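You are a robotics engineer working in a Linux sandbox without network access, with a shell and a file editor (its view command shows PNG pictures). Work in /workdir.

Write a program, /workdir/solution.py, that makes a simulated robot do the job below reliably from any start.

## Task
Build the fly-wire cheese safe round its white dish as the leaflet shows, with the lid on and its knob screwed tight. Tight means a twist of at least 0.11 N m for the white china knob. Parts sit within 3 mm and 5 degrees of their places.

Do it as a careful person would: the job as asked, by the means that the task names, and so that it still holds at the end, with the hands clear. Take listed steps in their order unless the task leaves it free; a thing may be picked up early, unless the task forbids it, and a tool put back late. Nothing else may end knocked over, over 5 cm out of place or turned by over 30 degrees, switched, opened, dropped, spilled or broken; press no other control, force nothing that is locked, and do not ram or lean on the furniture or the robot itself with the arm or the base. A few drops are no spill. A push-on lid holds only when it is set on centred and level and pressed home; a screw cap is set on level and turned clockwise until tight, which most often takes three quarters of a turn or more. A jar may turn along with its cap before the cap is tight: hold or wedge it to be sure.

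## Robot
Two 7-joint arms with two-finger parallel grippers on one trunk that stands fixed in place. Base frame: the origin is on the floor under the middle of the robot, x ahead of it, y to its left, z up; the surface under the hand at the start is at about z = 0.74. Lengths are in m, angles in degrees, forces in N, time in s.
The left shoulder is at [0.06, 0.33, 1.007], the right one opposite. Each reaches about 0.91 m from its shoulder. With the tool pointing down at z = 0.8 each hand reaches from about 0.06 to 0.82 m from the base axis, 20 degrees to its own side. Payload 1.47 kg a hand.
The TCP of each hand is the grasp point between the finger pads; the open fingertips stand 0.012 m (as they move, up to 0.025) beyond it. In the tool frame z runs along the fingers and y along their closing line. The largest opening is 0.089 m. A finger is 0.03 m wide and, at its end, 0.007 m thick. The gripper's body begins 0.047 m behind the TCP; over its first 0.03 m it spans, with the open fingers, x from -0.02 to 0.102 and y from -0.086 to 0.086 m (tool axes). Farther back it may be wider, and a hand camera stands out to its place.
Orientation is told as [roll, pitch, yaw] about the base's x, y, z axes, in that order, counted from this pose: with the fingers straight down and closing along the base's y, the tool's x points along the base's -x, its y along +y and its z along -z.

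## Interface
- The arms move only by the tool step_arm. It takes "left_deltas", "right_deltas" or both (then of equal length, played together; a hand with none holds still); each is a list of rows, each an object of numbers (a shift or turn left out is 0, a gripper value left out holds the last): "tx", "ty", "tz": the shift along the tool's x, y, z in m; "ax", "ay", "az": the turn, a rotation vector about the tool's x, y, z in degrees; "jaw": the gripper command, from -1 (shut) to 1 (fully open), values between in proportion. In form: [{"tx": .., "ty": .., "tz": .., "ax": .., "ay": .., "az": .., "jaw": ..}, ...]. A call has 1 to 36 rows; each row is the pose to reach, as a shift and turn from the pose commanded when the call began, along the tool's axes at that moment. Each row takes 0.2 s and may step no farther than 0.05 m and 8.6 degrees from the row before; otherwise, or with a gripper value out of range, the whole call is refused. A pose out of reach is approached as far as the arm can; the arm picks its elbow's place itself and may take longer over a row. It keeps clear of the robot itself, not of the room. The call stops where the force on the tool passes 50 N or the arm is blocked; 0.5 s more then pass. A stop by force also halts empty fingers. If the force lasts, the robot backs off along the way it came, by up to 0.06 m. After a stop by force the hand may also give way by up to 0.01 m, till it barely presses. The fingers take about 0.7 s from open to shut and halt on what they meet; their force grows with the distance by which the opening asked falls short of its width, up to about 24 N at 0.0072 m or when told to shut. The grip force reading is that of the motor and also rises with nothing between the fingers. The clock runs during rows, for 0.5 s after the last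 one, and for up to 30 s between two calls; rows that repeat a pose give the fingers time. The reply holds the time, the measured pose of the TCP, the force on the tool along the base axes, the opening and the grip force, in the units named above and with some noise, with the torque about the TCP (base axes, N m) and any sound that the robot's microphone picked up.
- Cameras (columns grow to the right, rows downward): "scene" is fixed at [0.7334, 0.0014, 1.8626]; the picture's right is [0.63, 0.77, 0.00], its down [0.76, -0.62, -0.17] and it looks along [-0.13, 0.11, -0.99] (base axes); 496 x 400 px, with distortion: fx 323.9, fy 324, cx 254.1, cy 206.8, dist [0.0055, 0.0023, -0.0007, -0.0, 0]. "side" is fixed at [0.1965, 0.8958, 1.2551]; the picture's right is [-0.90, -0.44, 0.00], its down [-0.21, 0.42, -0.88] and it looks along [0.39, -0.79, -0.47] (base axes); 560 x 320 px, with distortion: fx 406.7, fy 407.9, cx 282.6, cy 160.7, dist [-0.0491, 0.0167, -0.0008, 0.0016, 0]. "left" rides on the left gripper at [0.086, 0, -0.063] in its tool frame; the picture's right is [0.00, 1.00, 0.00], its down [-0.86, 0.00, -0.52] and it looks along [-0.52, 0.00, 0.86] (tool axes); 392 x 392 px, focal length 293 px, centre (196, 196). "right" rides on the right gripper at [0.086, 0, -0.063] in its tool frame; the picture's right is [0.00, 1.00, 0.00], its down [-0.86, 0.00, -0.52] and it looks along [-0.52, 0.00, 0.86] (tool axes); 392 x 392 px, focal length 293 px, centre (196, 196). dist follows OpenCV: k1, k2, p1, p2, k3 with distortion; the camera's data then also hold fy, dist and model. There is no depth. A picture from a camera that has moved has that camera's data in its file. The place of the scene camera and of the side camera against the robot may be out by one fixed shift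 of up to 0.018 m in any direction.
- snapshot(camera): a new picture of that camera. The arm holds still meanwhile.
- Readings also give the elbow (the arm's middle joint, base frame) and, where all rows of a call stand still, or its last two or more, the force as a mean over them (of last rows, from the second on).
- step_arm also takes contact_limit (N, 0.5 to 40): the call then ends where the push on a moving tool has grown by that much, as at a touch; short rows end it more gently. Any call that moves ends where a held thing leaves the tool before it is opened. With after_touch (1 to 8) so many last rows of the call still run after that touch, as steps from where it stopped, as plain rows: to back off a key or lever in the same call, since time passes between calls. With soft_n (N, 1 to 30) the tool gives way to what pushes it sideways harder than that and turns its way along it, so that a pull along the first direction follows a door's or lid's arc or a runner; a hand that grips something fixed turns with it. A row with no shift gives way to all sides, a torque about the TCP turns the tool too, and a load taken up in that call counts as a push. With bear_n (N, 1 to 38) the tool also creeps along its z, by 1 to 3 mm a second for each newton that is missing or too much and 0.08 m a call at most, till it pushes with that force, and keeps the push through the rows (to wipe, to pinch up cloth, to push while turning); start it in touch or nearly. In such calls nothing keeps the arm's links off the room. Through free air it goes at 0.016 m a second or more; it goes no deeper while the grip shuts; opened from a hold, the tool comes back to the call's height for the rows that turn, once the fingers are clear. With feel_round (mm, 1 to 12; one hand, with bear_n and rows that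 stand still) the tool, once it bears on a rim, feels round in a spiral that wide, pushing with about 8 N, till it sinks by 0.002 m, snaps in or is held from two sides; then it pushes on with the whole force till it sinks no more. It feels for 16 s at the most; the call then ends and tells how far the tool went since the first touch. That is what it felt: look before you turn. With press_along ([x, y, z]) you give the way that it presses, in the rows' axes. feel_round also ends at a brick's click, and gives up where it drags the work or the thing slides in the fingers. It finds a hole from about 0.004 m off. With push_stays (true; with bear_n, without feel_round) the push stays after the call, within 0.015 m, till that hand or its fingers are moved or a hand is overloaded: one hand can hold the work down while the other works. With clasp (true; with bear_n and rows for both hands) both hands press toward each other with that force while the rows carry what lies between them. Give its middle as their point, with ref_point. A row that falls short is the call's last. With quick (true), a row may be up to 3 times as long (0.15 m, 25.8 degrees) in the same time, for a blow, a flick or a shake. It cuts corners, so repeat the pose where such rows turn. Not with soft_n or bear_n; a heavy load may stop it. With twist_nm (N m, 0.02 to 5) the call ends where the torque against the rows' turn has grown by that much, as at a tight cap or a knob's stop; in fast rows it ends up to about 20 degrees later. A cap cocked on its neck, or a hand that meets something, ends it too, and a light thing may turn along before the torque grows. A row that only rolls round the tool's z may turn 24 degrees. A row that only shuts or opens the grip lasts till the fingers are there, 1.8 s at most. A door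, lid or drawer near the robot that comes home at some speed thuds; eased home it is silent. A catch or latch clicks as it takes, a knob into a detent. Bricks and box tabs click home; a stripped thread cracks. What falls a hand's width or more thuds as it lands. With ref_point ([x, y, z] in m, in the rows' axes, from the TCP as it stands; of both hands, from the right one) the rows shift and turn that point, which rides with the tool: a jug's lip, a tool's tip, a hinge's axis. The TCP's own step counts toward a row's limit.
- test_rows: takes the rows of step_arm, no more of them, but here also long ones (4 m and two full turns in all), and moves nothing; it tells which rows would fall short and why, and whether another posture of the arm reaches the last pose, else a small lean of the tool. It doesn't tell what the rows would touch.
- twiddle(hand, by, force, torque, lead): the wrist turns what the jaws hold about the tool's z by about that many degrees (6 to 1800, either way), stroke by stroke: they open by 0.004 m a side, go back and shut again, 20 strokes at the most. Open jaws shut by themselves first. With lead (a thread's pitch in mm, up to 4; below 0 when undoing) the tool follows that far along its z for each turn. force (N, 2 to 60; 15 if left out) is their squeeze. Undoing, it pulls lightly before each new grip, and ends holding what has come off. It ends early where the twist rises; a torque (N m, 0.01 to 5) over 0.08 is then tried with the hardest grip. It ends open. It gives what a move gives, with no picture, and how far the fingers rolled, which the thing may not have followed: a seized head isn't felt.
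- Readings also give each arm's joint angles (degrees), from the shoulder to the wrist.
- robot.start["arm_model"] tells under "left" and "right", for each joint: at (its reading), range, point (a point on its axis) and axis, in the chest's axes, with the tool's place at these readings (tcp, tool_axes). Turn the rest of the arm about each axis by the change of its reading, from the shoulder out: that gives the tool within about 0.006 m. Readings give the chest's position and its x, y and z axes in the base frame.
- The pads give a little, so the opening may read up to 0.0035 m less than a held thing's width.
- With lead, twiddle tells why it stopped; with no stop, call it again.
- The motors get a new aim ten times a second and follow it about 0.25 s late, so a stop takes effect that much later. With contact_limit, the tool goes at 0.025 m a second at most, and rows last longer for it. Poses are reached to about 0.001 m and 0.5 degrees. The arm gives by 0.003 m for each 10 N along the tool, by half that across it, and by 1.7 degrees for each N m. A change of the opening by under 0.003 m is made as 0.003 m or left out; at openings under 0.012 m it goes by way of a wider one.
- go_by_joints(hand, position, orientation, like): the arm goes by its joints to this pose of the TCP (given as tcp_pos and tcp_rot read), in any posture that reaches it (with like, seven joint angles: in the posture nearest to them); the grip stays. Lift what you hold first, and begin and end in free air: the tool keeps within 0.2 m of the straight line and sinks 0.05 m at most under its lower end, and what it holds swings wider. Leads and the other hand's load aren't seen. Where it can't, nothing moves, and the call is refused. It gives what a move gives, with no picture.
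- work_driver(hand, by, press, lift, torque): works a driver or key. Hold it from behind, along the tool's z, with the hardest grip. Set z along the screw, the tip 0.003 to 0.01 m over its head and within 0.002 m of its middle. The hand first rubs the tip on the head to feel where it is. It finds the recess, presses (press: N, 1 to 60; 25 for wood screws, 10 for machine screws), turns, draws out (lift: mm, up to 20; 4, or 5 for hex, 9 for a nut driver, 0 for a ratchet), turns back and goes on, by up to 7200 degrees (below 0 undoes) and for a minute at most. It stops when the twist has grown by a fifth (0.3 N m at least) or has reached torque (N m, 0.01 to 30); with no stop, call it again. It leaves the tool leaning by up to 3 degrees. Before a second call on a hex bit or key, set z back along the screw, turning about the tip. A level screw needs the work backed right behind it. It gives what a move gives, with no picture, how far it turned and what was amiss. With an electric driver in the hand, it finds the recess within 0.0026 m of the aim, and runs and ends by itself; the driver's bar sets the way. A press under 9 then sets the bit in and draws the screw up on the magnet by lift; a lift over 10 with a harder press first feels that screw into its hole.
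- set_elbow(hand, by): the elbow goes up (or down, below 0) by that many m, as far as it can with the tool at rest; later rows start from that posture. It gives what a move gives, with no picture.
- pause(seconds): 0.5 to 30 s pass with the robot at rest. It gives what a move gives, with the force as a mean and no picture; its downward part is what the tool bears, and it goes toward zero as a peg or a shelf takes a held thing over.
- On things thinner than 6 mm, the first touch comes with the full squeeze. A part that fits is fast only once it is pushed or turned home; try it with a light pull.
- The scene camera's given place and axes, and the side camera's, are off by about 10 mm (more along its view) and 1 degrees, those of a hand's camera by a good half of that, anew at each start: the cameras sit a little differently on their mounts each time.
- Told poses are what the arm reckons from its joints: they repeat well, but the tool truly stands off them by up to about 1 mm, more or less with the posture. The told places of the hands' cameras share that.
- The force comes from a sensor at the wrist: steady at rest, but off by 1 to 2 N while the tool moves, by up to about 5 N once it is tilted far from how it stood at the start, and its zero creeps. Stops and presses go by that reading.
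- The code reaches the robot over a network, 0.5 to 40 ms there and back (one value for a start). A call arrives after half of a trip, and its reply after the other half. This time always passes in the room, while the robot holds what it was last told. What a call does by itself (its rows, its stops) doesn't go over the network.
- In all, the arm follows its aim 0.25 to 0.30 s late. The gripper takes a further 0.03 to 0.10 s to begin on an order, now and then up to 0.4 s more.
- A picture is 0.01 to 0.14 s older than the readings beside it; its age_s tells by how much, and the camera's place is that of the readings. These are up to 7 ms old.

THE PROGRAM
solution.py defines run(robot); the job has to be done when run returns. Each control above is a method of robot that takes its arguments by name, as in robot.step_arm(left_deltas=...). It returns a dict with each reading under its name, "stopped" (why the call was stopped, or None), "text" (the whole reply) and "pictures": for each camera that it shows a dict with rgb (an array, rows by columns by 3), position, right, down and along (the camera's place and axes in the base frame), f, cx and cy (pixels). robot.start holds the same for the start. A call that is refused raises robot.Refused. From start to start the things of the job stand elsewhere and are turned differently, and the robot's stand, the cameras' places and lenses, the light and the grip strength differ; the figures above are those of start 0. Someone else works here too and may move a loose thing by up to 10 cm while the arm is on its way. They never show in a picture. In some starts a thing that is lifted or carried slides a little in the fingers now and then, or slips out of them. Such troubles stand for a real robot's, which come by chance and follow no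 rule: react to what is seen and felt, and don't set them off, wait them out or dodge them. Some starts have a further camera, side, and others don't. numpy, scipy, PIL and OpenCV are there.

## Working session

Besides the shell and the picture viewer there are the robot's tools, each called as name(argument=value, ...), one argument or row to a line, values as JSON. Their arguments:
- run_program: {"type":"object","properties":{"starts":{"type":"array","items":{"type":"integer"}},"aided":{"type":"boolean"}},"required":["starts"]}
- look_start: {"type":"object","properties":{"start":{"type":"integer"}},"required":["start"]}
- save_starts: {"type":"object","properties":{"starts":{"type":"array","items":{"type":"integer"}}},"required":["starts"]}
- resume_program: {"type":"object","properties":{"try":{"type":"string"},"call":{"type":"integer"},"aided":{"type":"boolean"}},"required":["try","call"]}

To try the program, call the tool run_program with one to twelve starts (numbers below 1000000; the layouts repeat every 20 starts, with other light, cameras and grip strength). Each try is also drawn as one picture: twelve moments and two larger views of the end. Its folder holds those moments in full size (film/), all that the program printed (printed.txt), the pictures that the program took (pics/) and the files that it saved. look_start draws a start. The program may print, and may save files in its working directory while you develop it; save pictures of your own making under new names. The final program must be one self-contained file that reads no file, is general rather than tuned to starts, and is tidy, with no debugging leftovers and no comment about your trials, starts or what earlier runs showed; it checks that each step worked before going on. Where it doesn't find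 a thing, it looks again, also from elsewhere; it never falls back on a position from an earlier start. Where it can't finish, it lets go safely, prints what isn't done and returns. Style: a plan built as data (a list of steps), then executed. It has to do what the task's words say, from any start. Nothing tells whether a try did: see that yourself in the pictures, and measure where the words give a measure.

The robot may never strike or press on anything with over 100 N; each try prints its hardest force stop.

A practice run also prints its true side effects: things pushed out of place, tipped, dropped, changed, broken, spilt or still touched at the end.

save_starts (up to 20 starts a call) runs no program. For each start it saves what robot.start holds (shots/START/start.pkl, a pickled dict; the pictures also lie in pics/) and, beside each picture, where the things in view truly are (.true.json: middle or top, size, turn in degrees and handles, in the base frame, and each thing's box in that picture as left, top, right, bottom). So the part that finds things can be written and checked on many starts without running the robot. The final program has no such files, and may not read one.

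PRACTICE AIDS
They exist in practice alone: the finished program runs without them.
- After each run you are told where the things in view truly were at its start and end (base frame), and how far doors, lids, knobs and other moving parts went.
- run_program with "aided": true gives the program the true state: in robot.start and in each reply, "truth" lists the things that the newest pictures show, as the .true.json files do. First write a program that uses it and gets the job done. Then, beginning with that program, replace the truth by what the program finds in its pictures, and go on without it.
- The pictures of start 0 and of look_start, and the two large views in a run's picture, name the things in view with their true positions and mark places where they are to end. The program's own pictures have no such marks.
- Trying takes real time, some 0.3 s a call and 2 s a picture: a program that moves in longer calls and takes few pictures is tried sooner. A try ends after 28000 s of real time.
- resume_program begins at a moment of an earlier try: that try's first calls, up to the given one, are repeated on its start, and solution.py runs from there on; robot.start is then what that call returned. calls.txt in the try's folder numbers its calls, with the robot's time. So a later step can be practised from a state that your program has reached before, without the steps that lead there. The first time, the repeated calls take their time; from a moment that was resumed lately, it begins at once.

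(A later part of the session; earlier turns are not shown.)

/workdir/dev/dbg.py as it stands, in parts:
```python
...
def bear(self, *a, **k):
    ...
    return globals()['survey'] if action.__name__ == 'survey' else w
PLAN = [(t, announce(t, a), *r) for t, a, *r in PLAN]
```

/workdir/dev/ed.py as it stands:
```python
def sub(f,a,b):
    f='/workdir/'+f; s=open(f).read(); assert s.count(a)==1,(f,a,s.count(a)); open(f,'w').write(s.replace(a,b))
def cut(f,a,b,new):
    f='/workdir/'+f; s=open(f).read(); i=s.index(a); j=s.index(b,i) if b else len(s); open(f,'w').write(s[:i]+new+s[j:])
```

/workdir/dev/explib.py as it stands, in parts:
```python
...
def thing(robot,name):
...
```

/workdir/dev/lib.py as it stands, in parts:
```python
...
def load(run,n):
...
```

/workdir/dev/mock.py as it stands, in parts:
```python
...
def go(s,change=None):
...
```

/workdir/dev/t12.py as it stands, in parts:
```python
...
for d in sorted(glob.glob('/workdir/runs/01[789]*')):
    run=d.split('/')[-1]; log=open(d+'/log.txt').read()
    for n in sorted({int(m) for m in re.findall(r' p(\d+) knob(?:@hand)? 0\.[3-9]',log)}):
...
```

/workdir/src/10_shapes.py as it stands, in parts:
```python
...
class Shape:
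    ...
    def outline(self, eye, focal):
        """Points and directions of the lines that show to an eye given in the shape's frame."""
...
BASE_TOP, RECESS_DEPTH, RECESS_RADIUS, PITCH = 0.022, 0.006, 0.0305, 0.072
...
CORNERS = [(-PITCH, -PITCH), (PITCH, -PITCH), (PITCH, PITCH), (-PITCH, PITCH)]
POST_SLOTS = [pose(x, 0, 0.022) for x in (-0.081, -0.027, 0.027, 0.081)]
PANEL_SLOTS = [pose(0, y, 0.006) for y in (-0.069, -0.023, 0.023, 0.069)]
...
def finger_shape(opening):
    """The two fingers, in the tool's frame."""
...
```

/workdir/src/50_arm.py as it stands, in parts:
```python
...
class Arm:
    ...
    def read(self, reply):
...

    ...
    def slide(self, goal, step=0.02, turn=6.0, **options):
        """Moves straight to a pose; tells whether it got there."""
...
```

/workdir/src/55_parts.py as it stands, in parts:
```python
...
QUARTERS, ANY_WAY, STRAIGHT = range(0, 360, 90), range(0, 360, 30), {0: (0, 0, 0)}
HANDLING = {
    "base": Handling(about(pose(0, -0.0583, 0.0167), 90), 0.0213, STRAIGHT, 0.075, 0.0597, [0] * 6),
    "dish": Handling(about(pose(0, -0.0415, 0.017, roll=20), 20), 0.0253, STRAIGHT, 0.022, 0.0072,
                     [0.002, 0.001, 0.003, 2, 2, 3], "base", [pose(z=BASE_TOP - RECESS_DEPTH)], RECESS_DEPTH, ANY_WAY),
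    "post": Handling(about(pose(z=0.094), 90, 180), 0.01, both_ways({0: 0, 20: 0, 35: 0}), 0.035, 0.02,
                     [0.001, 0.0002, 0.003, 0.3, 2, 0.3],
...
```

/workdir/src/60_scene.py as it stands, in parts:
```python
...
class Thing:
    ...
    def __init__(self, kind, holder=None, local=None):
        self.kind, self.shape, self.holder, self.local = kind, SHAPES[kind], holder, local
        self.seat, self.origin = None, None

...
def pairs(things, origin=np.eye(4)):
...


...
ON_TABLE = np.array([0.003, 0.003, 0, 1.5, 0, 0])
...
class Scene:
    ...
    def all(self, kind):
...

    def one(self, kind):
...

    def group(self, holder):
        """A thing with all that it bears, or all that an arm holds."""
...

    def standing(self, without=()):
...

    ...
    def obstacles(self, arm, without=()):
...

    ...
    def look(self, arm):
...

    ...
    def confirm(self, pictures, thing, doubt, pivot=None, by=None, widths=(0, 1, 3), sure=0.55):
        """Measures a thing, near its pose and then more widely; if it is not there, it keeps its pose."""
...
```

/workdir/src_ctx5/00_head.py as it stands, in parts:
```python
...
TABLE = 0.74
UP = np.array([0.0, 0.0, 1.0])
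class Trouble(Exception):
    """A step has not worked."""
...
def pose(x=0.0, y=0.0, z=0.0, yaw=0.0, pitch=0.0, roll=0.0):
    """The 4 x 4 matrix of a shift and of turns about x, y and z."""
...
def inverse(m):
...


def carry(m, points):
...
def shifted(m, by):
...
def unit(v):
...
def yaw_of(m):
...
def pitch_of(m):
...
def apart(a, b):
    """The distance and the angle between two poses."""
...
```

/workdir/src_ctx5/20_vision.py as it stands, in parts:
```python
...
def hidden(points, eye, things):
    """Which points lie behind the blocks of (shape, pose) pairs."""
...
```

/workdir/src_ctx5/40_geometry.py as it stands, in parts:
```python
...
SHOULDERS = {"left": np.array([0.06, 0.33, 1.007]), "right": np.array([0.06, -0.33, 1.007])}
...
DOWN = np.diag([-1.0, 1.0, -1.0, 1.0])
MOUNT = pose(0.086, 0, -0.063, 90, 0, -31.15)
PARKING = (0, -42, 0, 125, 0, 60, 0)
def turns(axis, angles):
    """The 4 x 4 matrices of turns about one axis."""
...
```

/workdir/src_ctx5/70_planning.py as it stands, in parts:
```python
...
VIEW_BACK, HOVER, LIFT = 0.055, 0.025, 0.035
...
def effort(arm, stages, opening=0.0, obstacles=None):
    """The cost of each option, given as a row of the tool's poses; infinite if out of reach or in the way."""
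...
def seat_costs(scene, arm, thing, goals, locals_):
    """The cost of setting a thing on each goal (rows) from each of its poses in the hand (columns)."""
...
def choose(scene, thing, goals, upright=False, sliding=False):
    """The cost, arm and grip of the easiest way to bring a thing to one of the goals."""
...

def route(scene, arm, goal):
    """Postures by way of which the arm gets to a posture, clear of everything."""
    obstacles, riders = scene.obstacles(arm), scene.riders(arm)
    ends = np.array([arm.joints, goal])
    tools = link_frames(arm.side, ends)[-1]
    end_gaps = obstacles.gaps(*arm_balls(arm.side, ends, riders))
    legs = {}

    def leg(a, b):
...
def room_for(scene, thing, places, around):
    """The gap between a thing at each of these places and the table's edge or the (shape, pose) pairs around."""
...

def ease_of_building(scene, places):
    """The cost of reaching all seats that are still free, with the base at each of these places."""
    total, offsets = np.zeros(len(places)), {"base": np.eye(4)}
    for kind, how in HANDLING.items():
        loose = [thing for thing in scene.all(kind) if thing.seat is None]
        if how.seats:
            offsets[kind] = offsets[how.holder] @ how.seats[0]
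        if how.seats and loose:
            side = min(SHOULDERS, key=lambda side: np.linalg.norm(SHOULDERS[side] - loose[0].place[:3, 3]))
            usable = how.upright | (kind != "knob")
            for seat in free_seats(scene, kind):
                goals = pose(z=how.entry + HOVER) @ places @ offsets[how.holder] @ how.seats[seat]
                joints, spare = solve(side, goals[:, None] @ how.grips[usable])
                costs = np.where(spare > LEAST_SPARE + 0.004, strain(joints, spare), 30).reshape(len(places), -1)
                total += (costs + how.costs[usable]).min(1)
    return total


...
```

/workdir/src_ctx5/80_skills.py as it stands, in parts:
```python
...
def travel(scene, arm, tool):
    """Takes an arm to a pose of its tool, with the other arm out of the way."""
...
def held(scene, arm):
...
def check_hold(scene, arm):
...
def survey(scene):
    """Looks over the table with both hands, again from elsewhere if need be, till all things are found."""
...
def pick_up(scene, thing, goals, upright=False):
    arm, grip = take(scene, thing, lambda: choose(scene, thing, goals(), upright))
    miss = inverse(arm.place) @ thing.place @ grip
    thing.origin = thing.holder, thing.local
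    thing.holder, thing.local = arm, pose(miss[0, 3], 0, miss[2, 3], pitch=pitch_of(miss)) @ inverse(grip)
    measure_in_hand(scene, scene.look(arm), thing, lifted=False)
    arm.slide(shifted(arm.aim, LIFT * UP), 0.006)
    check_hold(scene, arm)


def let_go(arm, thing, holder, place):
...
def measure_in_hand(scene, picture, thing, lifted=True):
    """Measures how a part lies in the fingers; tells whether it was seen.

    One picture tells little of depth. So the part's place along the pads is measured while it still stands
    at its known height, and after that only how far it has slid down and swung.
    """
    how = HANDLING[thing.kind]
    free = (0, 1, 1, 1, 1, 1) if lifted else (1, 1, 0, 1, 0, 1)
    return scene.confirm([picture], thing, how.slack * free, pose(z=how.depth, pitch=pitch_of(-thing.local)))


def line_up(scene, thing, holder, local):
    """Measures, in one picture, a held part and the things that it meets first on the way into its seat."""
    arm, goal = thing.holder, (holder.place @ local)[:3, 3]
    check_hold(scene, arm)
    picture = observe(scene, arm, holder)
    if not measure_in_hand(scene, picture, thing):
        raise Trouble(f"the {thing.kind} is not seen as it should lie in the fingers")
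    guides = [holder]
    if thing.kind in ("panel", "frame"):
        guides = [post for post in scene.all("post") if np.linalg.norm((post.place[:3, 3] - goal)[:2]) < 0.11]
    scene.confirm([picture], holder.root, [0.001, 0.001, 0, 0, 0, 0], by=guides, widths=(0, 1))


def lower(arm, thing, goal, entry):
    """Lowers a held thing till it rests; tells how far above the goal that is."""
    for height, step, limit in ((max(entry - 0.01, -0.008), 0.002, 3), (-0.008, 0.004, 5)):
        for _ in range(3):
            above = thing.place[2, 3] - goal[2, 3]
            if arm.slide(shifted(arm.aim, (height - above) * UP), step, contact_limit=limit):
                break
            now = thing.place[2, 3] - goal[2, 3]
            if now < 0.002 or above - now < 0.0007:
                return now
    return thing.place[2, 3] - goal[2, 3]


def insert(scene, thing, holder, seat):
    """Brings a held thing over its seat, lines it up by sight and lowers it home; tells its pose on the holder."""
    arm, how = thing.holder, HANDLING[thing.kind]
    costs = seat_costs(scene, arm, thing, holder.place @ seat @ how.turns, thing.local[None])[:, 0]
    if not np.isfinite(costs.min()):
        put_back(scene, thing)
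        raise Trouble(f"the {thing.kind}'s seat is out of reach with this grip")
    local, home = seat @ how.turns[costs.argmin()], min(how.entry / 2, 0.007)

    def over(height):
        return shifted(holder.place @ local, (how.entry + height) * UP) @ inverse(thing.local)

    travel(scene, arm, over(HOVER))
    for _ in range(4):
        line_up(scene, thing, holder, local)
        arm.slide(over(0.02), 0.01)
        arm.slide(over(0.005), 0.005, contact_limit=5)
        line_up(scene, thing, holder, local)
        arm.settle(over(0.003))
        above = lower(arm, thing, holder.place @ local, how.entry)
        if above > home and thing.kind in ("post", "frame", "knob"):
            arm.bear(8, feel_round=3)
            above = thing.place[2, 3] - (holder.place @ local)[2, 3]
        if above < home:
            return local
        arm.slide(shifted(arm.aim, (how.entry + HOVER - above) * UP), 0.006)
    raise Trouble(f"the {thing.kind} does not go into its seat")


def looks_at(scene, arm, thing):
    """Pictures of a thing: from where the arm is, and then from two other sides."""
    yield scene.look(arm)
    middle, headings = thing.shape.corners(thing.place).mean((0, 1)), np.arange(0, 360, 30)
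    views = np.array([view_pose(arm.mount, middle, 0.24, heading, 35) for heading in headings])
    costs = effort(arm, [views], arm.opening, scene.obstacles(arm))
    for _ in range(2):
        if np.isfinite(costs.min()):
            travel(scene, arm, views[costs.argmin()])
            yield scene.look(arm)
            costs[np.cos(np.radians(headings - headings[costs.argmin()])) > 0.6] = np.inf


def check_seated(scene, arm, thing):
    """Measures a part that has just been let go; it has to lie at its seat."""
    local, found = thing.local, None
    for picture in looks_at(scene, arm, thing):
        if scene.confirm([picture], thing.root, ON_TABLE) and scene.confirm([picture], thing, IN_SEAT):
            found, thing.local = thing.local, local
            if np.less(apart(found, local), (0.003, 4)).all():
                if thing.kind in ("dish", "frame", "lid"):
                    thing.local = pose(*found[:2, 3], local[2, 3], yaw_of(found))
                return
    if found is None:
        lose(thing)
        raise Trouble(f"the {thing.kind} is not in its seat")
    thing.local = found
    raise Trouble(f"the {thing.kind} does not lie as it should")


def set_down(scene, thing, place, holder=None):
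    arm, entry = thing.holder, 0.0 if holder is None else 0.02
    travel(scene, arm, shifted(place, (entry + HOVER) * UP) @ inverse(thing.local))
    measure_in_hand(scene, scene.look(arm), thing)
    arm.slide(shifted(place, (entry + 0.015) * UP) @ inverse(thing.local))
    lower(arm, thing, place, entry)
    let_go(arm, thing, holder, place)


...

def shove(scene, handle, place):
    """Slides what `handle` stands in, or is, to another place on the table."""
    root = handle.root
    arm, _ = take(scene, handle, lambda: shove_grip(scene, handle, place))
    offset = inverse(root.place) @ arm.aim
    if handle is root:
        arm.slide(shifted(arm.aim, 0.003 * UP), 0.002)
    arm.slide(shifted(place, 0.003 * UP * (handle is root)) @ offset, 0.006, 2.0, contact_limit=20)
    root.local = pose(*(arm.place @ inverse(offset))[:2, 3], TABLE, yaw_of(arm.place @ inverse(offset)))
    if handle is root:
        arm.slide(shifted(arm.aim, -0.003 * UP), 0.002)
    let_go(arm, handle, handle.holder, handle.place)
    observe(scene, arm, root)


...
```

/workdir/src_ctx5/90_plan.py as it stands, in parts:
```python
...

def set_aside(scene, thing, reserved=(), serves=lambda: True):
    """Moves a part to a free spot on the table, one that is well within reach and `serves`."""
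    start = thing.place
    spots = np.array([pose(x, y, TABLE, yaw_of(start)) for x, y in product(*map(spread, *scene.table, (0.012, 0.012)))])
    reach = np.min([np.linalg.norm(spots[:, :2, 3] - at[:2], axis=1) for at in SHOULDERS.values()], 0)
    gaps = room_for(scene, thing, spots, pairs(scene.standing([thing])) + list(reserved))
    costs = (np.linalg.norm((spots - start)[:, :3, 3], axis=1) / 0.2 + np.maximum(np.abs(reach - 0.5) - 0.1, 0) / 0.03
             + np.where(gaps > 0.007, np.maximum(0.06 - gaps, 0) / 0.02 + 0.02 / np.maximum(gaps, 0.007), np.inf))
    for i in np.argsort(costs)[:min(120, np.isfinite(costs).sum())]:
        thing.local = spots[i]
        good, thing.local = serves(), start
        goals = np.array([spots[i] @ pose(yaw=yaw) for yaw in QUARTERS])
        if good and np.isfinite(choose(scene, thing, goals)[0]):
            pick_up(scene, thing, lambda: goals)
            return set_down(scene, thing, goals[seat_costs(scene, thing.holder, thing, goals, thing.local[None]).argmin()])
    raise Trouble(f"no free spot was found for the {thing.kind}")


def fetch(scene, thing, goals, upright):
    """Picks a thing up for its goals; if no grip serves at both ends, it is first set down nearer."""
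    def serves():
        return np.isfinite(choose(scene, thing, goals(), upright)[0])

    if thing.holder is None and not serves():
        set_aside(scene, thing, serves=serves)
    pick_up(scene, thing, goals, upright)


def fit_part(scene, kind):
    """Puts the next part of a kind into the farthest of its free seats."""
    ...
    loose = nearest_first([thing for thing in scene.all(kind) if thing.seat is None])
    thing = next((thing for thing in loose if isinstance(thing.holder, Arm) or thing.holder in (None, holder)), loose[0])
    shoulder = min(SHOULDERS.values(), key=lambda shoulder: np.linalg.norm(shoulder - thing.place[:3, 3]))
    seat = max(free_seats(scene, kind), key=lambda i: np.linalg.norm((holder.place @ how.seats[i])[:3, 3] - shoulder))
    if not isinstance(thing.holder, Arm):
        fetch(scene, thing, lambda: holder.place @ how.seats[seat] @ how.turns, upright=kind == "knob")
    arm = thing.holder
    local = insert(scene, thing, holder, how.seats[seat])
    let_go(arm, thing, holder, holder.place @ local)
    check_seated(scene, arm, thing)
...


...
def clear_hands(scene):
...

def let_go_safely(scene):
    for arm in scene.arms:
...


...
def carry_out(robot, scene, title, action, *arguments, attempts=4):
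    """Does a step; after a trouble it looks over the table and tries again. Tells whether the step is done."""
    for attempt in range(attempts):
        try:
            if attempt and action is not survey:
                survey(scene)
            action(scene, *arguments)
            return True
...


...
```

```bash
cd /workdir && cat > /tmp/e2.py <<'EOF'
import sys; sys.path.insert(0,'/workdir/dev')
from ed import *
sub('src/70_planning.py','def route(scene, arm, goal):','''def lookout(scene, thing, tool, guides):
    """A pose at or somewhat above `tool` from which the camera sees enough of the guides past a held part."""
    arm, turn = thing.holder, pose(yaw=yaw_of(tool))
    shifts = carry(turn, [(0, 0, 0), *product((0, -0.02, 0.02, -0.04, 0.04), (0, -0.03, 0.03), (0.025, 0.06))])
    tools = np.array([shifted(tool, shift) for shift in shifts])
    costs = effort(arm, [tools], arm.opening, scene.obstacles(arm)) + np.linalg.norm(shifts, axis=1) / 0.04
    for i in np.flatnonzero(np.isfinite(costs)):
        camera, sight = tools[i] @ arm.mount, np.zeros((2, 2))
        cover = pairs(scene.standing()) + [(finger_shape(arm.opening), tools[i]), (thing.shape, tools[i] @ thing.local)]
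        for shape, place in pairs(guides):
            points, ways = shape.outline(carry(inverse(place), camera[:3, 3]), FOCAL)
            points, ways = carry(place, points), ways @ place[:3, :3].T
            seen = carry(inverse(camera), points)
            shown = (np.abs(seen[:, :2]) < 0.62 * seen[:, 2:]).all(1) & ~hidden(points, camera[:3, 3], cover)
            normals = unit(np.cross(ways, points - camera[:3, 3]))[shown, :2]
            sight += normals.T @ normals
        costs[i] += 40 / (np.linalg.eigvalsh(sight)[0] + 1)
    return tools[costs.argmin()]


def route(scene, arm, goal):''')
sub('src/40_geometry.py','MOUNT = pose(0.086, 0, -0.063, 90, 0, -31.15)','MOUNT, FOCAL = pose(0.086, 0, -0.063, 90, 0, -31.15), 293')
EOF
python3 /tmp/e2.py; cd dev; cat > t15.py <<'EOF'
from lib import *
import re
src=open('/workdir/src/70_planning.py').read()
code=src[src.index('def lookout'):src.index('def route')].replace("costs[i] += 40 / (np.linalg.eigvalsh(sight)[0] + 1)","E[i]=np.linalg.eigvalsh(sight)[0]; costs[i] += 40 / (E[i] + 1)").replace("return tools[costs.argmin()]","return costs.argmin(), carry(inverse(turn),shifts[costs.argmin()])*1e3")
exec(code)
for d in sorted(glob.glob('/workdir/runs/019*'))+sorted(glob.glob('/workdir/runs/018*4[56]')):
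    run=d.split('/')[-1]; log=open(d+'/log.txt').read(); seen={}; out=[]
    for n,k in re.findall(r' p(\d+) (\w+)@hand [^\n]*\n[^\n]* p\1 base/',log):
        seen[k]=seen.get(k,0)+1
        if seen[k]!=1: continue
        sc,arm,pic=load(run,int(n)); th=sc.group(arm)[0]; h=sc.one(HANDLING[k].holder)
        g=[h] if k not in('panel','frame') else [p for p in sc.all('post') if np.linalg.norm(p.place[:2,3]-th.place[:2,3])<.11]
        E=np.zeros(31); t=time.time(); i,s=lookout(sc,th,arm.place,g)
        out.append(f"{k} {E[0]:.0f}->{E[i]:.0f}{'' if i==0 else s.round().astype(int)} ({time.time()-t:.1f}s)")
    print(run,*out)
EOF
python3 t15.py
```

```text
019_start40 dish 53->53 (0.1s) post 51->51 (0.1s) panel 39->39 (0.1s) frame 8->78[ 0 30 25] (0.2s) lid -0->11[ 0  0 60] (0.1s) knob 3->59[20  0 25] (0.1s)
019_start42 dish 30->30 (0.1s) post 55->55 (0.1s) panel 40->40 (0.1s)
019_start44 dish 26->70[20  0 25] (0.1s) post 33->33 (0.1s) panel 39->39 (0.1s) frame 2->50[ 0 30 25] (0.2s) lid 5->13[ 0  0 25] (0.1s) knob 39->39 (0.1s)
019_start47 dish 42->42 (0.1s) post 45->45 (0.1s) panel 15->37[ 20 -30  25] (0.1s) frame 2->63[  0 -30  25] (0.2s) lid 0->18[20  0 60] (0.1s)
019_start50 dish 33->33 (0.1s) post 14->37[ 20 -30  25] (0.1s) panel 13->37[ 20 -30  25] (0.1s) frame 2->76[ 20 -30  25] (0.2s)
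019_start52 dish 40->40 (0.1s) post 44->44 (0.1s) panel 12->37[20 30 25] (0.1s) frame 8->49[  0 -30  25] (0.2s) lid 3->18[-20   0  60] (0.1s) knob 3->68[40  0 25] (0.1s)
018_start45
018_start46
```

```bash
cd /workdir && cat > /tmp/e3.py <<'EOF'
import sys; sys.path.insert(0,'/workdir/dev')
from ed import *
sub('src/70_planning.py','costs[i] += 40 /','costs[i] += 20 /')
sub('src/70_planning.py','(0, -0.03, 0.03), (0.025, 0.06))','(0, -0.03, 0.03), (0.025, 0.06, 0.1))')
sub('src/70_planning.py','def ease_of_building(','''def free_spots(scene, thing, near, reserved=()):
    """Places on the table with room for a part and well within reach, the best ones first."""
    spots = np.array([pose(x, y, TABLE, yaw_of(near)) for x, y in product(*map(spread, *scene.table, (0.012, 0.012)))])
    reach = np.min([np.linalg.norm(spots[:, :2, 3] - at[:2], axis=1) for at in SHOULDERS.values()], 0)
    gaps = room_for(scene, thing, spots, pairs(scene.standing([thing])) + list(reserved))
    costs = np.linalg.norm((spots - near)[:, :2, 3], axis=1) / 0.2 + np.maximum(np.abs(reach - 0.5) - 0.1, 0) / 0.03
    costs += np.where(gaps > 0.007, np.maximum(0.06 - gaps, 0) / 0.02 + 0.02 / np.maximum(gaps, 0.007), np.inf)
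    return spots[np.argsort(costs)[:min(120, np.isfinite(costs).sum())]]


def ease_of_building(''')

sub('src/80_skills.py','''    thing.origin = thing.holder, thing.local
''','')
sub('src/80_skills.py','''pose(z=how.depth, pitch=pitch_of(-thing.local)))''','''pose(z=how.depth, pitch=pitch_of(-thing.local)), sure=0.35)''')
cut('src/80_skills.py','def line_up(','def lower(','''def line_up(scene, thing, guides, close):
    """Measures, in one picture, a held part and the things that it meets first on the way into its seat."""
    arm, root = thing.holder, guides[0].root
    check_hold(scene, arm)
    picture = scene.look(arm)
    if not (close or scene.confirm([picture], root, ON_TABLE) or scene.confirm([picture], root, ON_TABLE, by=guides)):
        raise Trouble(f"the {root.kind} is not where it was")
    if not measure_in_hand(scene, picture, thing):
        raise Trouble(f"the {thing.kind} is not seen as it should lie in the fingers")
    scene.confirm([picture], root, [0.001, 0.001, 0, 0, 0, 0], by=guides, widths=(0, 1))


''')
cut('src/80_skills.py','def insert(','def looks_at(','''def insert(scene, thing, holder, seat, entry):
    """Brings a held part over a seat, lines it up by sight, lowers it home and lets go."""
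    arm, how = thing.holder, HANDLING[thing.kind]
    costs = seat_costs(scene, arm, thing, holder.place @ seat @ how.turns, thing.local[None])[:, 0]
    if not np.isfinite(costs.min()):
        raise Trouble(f"the {thing.kind}'s seat is out of reach with this grip")
    local, home, guides = seat @ how.turns[costs.argmin()], min(entry / 2, 0.007), [holder]
    if holder.kind == "base" and thing.kind in ("panel", "frame"):
        guides = [post for post in scene.all("post") if apart(post.local, local)[0] < 0.11 + (local[2, 3] - BASE_TOP)]

    def over(height):
        return shifted(holder.place @ local, (entry + height) * UP) @ inverse(thing.local)

    for _ in range(4):
        travel(scene, arm, lookout(scene, thing, over(HOVER), guides))
        line_up(scene, thing, guides, close=False)
        arm.slide(over(0.02), 0.015)
        arm.slide(over(0.005), 0.005, contact_limit=5)
        line_up(scene, thing, guides, close=True)
        arm.slide(over(0.003))
        above = lower(arm, thing, holder.place @ local, entry)
        if above > home and thing.kind in ("post", "frame", "knob"):
            arm.bear(8, feel_round=3)
            above = thing.place[2, 3] - (holder.place @ local)[2, 3]
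        if above < home:
            return let_go(arm, thing, holder, holder.place @ local)
        arm.slide(shifted(arm.aim, (entry + HOVER - above) * UP), 0.006)
    raise Trouble(f"the {thing.kind} does not go into its seat")


''')
cut('src/80_skills.py','def set_down(','def shove(','''def set_down(scene, thing, spots):
    """Sets a held part on the table at the first of these spots that its arm can serve."""
    arm = thing.holder
    for spot in spots:
        goals = np.array([spot @ pose(yaw=yaw) for yaw in QUARTERS])
        costs = seat_costs(scene, arm, thing, goals, thing.local[None])[:, 0]
        if np.isfinite(costs.min()):
            goal = goals[costs.argmin()]
            travel(scene, arm, shifted(goal, HOVER * UP) @ inverse(thing.local))
            measure_in_hand(scene, scene.look(arm), thing)
            arm.slide(shifted(goal, 0.015 * UP) @ inverse(thing.local))
            if lower(arm, thing, goal, 0.0) > 0.008:
                arm.slide(shifted(arm.aim, LIFT * UP), 0.006)
                raise Trouble(f"something is in the way under the {thing.kind}")
            return let_go(arm, thing, None, goal)
    raise Trouble(f"no free spot was found for the {thing.kind}")


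def put_back(scene, thing):
    """Puts a held part into its slot in the rack, or else on the table near where it first lay."""
    if thing.rack:
        insert(scene, thing, thing.rack, thing.slot, RACK_ENTRY)
    else:
        set_down(scene, thing, free_spots(scene, thing, scene.homes[thing]))


''')
sub('src/60_scene.py','self.seat, self.origin = None, None','self.rack, self.slot, self.seat = holder, local, None')
sub('src/10_shapes.py','POST_SLOTS =','RACK_ENTRY = 0.016\nPOST_SLOTS =')

cut('src/90_plan.py','def set_aside(','def fetch(','''def set_aside(scene, thing, reserved=(), serves=lambda: True):
    """Moves a part to a free spot on the table that `serves`."""
    start = thing.local
    for spot in free_spots(scene, thing, start, reserved):
        thing.local = spot
        good, thing.local = serves(), start
        goals = np.array([spot @ pose(yaw=yaw) for yaw in QUARTERS])
        if good and np.isfinite(choose(scene, thing, goals)[0]):
            pick_up(scene, thing, lambda: goals)
            return set_down(scene, thing, [spot])
    raise Trouble(f"no free spot was found for the {thing.kind}")


''')
cut('src/90_plan.py','    thing = next((thing for thing in loose','    shoulder = min','''    thing = next((thing for thing in loose if thing.holder is not thing.rack), loose[0])
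''')
cut('src/90_plan.py','    if not isinstance(thing.holder, Arm):','    check_seated(','''    fetch(scene, thing, lambda: holder.place @ how.seats[seat] @ how.turns, upright=kind == "knob")
    arm = thing.holder
    insert(scene, thing, holder, how.seats[seat], how.entry)
''')
cut('src/90_plan.py','def let_go_safely(','PLAN = [','''def empty_hands(scene):
    """Puts back what the hands hold; where that fails, it first looks over the table."""
    for thing in filter(None, [held(scene, arm) for arm in scene.arms]):
        try:
            put_back(scene, thing)
        except Trouble:
            survey(scene)
            if isinstance(thing.holder, Arm):
                put_back(scene, thing)


def let_go_safely(scene):
    empty_hands(scene)
    clear_hands(scene)


''')
sub('src/90_plan.py','''            if attempt and action is not survey:
                survey(scene)''','''            if attempt and action is not survey:
                empty_hands(scene)
                survey(scene)''')
sub('src/90_plan.py','after a trouble it looks over the table and tries again. Tells whether the step is done.','after a trouble it empties the hands, looks round and tries again. Tells if it is done.')
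EOF
python3 /tmp/e3.py; dev/build.sh dev/dbg.py; cat dev/mock.py
```

```text
1619 solution.py
"""Kinematic mock: the planner on the surveyed layouts, with perfect sight."""
from lib import *
import lib
SC=pickle.load(open('scenes.pkl','rb'))
class Refused(Exception): pass
def setq(a,q): a.joints=np.array(q,float); a.place=a.aim=link_frames(a.side,a.joints)[-1][0]
def play(a,rows,goal,**o):
    if 'jaw' in rows[0]:
        w=(rows[0]['jaw']+1)/2*WIDEST; a.opening=w if w>0 else CUR['width']; return True
    if len(rows)>1 and set(rows[0])=={'az','tz'}:
        a.joints=a.joints+np.eye(7)[6]*SENSES[a.side][6]*rows[-1]['az']; a.place=a.aim=goal; CUR['turn']+=rows[-1]['az']>200; return CUR['turn']<9 or bool(a.joints.__setitem__(6,0))
    a.torque=np.array([0,0,.3])
    q,sp=solve(a.side,goal)
    if sp[0]<0: LOG.append(f'UNREACH{sp[0]:.3f}')
    if np.abs(q[0]-a.joints).max()>60 and CUR['turn']==0: LOG.append('JUMP')
    a.joints=q[0]; a.place=a.aim=goal; return True
def swing(a,q):
    sc=CUR['scene']; g=sc.obstacles(a).gaps(*arm_balls(a.side,np.linspace(a.joints,q,30),sc.riders(a)))
    if g.min()<0.004: LOG.append(f'<gap {g.min()*1e3:.0f} at {g.argmin()} {a.place[:3,3].round(2)}->{link_frames(a.side,q)[-1][0,:3,3].round(2)}>')
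    CUR['gap']=min(CUR['gap'],g.min()); CUR['n']+=1; setq(a,q)
Arm.play=play; Arm.swing=swing
Scene.look=lambda *a:None; lib.line_up=lambda *a:None; lib.observe=lambda *a:None; lib.measure_in_hand=lambda *a,**k:None; lib.check_seated=lambda *a:None; lib.survey=lambda *a:None
def grooves(scene,pic,post):
    T=min(CUR['T']['post'],key=lambda p:np.linalg.norm((p-post.place)[:2,3])); k=round((yaw_of(T)-yaw_of(post.place))/90); post.local=post.local@pose(yaw=90*k)
lib.find_grooves=grooves
_take=lib.take
def take(scene,thing,chooser):
    CUR['width']=HANDLING[thing.kind].width; last=[]
    def ch(): last[:]=chooser(); return last
    arm,grip=_take(scene,thing,ch); t=180-lean_of(grip)
    LOG.append(f"{thing.kind[:2]}{arm.side[0].upper()}{last[0]:.1f}"+(f"/{t:.0f}" if t>1 and thing.kind!='dish' else '')); return arm,grip
lib.take=take
_sh=lib.shove
def shove(scene,h,place):
    d=(place-h.root.place)[:2,3]*100; LOG.append(f"[{d[0]:.0f},{d[1]:.0f},{(yaw_of(place)-yaw_of(h.root.place)+180)%360-180:.0f}]"); _sh(scene,h,place)
lib.shove=shove
def lower(arm,thing,goal,entry):
    arm.slide(shifted(arm.aim,(goal[2,3]-thing.place[2,3])*UP)); return 0
lib.lower=lower
LOG=[];CUR={}
def go(s,change=None):
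    r=fake_robot(startof(s)); r.Refused=Refused; sc=Scene(r); LOG.clear(); CUR.update(scene=sc,gap=1,n=0,T=truth(s),turn=0); t0=time.time()
    for k,p in SC[s]['places'].items(): sc.one(k).local=p; sc.homes[sc.one(k)]=p
    sc.table,sc.wall=SC[s]['table'],SC[s]['wall']; turn_parking_outward(sc)
    for a in sc.arms: setq(a,a.parking)
    if change: change(sc)
    for title,action,*args in PLAN[1:]:
        try: action(sc,*args)
        except Trouble as e: LOG.append(f'FAIL {title}: {e}'); break
    print(s,f"park{sc.arms[1].parking[0]:.0f}",*LOG,f"gap {CUR['gap']*1e3:.0f} n{CUR['n']} {time.time()-t0:.0f}s",flush=True); return sc
if __name__=='__main__':
    for s in map(int,sys.argv[1:]) if sys.argv[1:] else range(20): go(s)
```

```bash
cd /workdir && cat > /tmp/e4.py <<'EOF'
import sys; sys.path.insert(0,'/workdir/dev')
from ed import *
sub('src/80_skills.py','apart(post.local, local)[0] < 0.11 + (local[2, 3] - BASE_TOP)]','np.linalg.norm((post.local - local)[:2, 3]) < 0.11]')
sub('src/80_skills.py','''    thing.holder, thing.local = arm, pose(miss''','''    if thing.rack and thing.holder is thing.rack:
        thing.slot = thing.local
    thing.holder, thing.local = arm, pose(miss''')
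sub('dev/mock.py','lib.line_up=lambda *a:None','lib.line_up=lambda *a,**k:None')
EOF
python3 /tmp/e4.py; dev/build.sh dev/dbg.py; cd dev; nproc; (for i in 0 1 2 3; do python3 mock.py $(seq $i 4 19) > /tmp/m$i.txt 2>&1 & done; wait); cat /tmp/m?.txt | sort -n | cut -c1-220
```

```text
1621 solution.py
2
0 park-5 [0,4,0] baL0.0 diL1.9 poL0.0 poL0.0 poL0.0 poL0.0 paL0.6 paL0.5 paL0.5 paL0.6/15 frR1.6 liR0.8/20 knR0.5 knL0.0 gap 6 n56 33s
1 park-10 [-8,-2,0] baL0.0 diL1.9 poL1.7/20 poL0.0 poL0.0 poL0.0 paR1.0/15 paL0.9/15 paL0.5 paL0.2 frR1.7 liR0.6/20 knR0.5 knL0.0 gap 6 n56 31s
2 park-20 diL1.9 poR0.0 poR0.0 poL0.0 poL0.0 paL0.6 paL0.5 paL0.5 paL0.0 frL1.6 liR0.0 knR1.0 knL0.0 gap 6 n56 27s
3 park-20 [-4,2,0] paL0.5 [2,0,15] baL0.0 diL1.9 poL1.7/20 poL0.0 poL0.0 poL0.0 paL0.6 paL0.6 paL0.5 paL0.4/15 frR1.6 liR0.0 knR0.6 knL0.0 gap 6 n57 36s
4 park-30 diL1.9 poR0.4 poR0.0 poL0.3 poR0.0 paR0.5 paL0.6 paL0.5 paL0.0 frR2.2 liR0.0 knR0.5 knL0.0 gap 6 n54 29s
5 park-20 [-4,1,22] paL0.5 diL1.9 poL0.4 poL0.0 poL0.0 poL0.0 paL0.5 paL0.5 paL0.5 paL0.4/15 frR1.6 liR0.6/20 knR2.4/20 knR0.5 knL0.0 gap 6 n58 35s
6 park-20 diL1.9 poL1.7/20 poL0.0 poL0.0 poL0.0 paL1.1/15 paL0.9/15 paL0.5 paL0.0 frR1.6 liR0.2 knR0.5 knL0.0 gap 6 n53 30s
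7 park-20 [-6,2,0] baR0.0 diL2.0 poR0.1 poL2.1/20 poL0.0 poL0.0 paR2.5/15 paL1.1/15 paL0.5 paL0.2 frR1.6 liR0.6/20 knR0.5 knR0.0 gap 6 n59 29s
8 park-30 [2,0,-15] baL0.0 diL1.9 poL0.7/20 poL0.0 poL0.0 poL0.0 paL1.0/15 paL0.9/15 paL0.9 paL0.4/15 frR1.6 liR0.0 knR3.9/20 knR0.5 knL0.0 gap 6 n63 29s
9 park-30 [-4,2,0] paL0.5 [-10,2,0] baR0.0 diL1.9 poR1.0 poL0.0 poL0.0 poL0.0 paL0.9/15 paL0.9/15 paL0.5 paL0.0 frR1.6 liR0.0 knR0.5 knR0.0 gap 6 n58 37s
10 park-20 [-2,0,8] paL0.5 diL1.9 poL1.7/20 poL0.0 poL0.0 poL0.0 paL0.9/15 paL0.9/15 paL0.5 paL0.4/15 frR1.7 liR0.0 knR2.6/20 knR0.5 knL0.0 gap 6 n58 36s
11 park-10 [-3,3,-22] paL0.5 diL1.9 poL2.2/20 poL1.0 poL0.0 poL0.0 paL3.7/30 paL1.1/15 paL0.8 paL2.0/15 frL1.6 liR0.6/20 knL2.1 knR0.4 gap 6 n57 37s
12 park-30 frR3.0 [-16,2,0] baR0.0 diL1.9 poR0.0 poL0.0 poL0.0 poL0.0 paL0.9/15 paL0.9/15 paL0.5 paL0.4/15 frR1.7 liR0.1 knR0.5 knL0.0 gap 6 n62 41s
13 park-20 [-4,1,15] paL0.5 [-12,-2,0] baL0.0 diL1.9 poL1.7/20 poL0.0 poL0.0 poL0.0 paL1.2/15 paL0.9/15 paL1.2/15 paL0.4/15 frR1.6 liR0.0 knR0.7 knL0.0 gap 6 n59 36s
14 park-5 [-3,-1,8] paL0.5 diL1.9 poL1.9/20 poL0.0 poL0.0 poL0.0 paL0.9/15 paL0.8 paL0.5 paL0.4/15 frL1.6 liR0.1 knR0.5 knL0.0 gap 6 n55 35s
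15 park-5 [-2,-1,22] paL0.5 [-12,-2,0] baL0.0 diL1.9 poL1.7/20 poL0.0 poL0.0 poL0.0 paL0.9/15 paL0.9/15 paL0.8 paL0.4/15 frL1.6 liR0.0 knR0.8 knL0.0 gap 6 n57 36s
16 park-20 [-2,1,8] paL0.5 diL1.9 poL2.4/20 poL0.9 poL0.0 poL0.0 paR1.0/15 paL1.0/15 paL0.5 paL0.4/15 frR1.6 liR0.6/20 knR0.6 knR0.0 gap 6 n57 35s
17 park-30 [-18,0,0] baR0.1 diL1.9 poR0.7 poL0.0 poR0.0 poL0.0 paL0.9/15 paL0.9/15 paL0.5 paL0.7/15 frR1.6 liR0.7/20 knR0.5 knL0.0 gap 6 n57 28s
18 park-10 [-4,1,8] paL0.5 [-8,-2,0] baL0.0 diL1.9 poL1.7/20 poL0.0 poL0.0 poL0.0 paL0.9/15 paL0.9/15 paL0.5 <gap 4 at 28 [0.69 0.25 0.89]->[0.58 0.04 1.  ]> paL0.0 frR1.6 liR0.6/20 knR2.4/20 knR0.8 knL0.0 gap 4 n59 37s
19 park-5 diL1.9 poL0.3 poL0.2 poL0.2 poR0.0 paL0.5 paL0.5 paL0.5 paL1.1 frL1.6 liL0.0 knR2.4/20 knR0.5 knL0.0 gap 5 n55 29s
```

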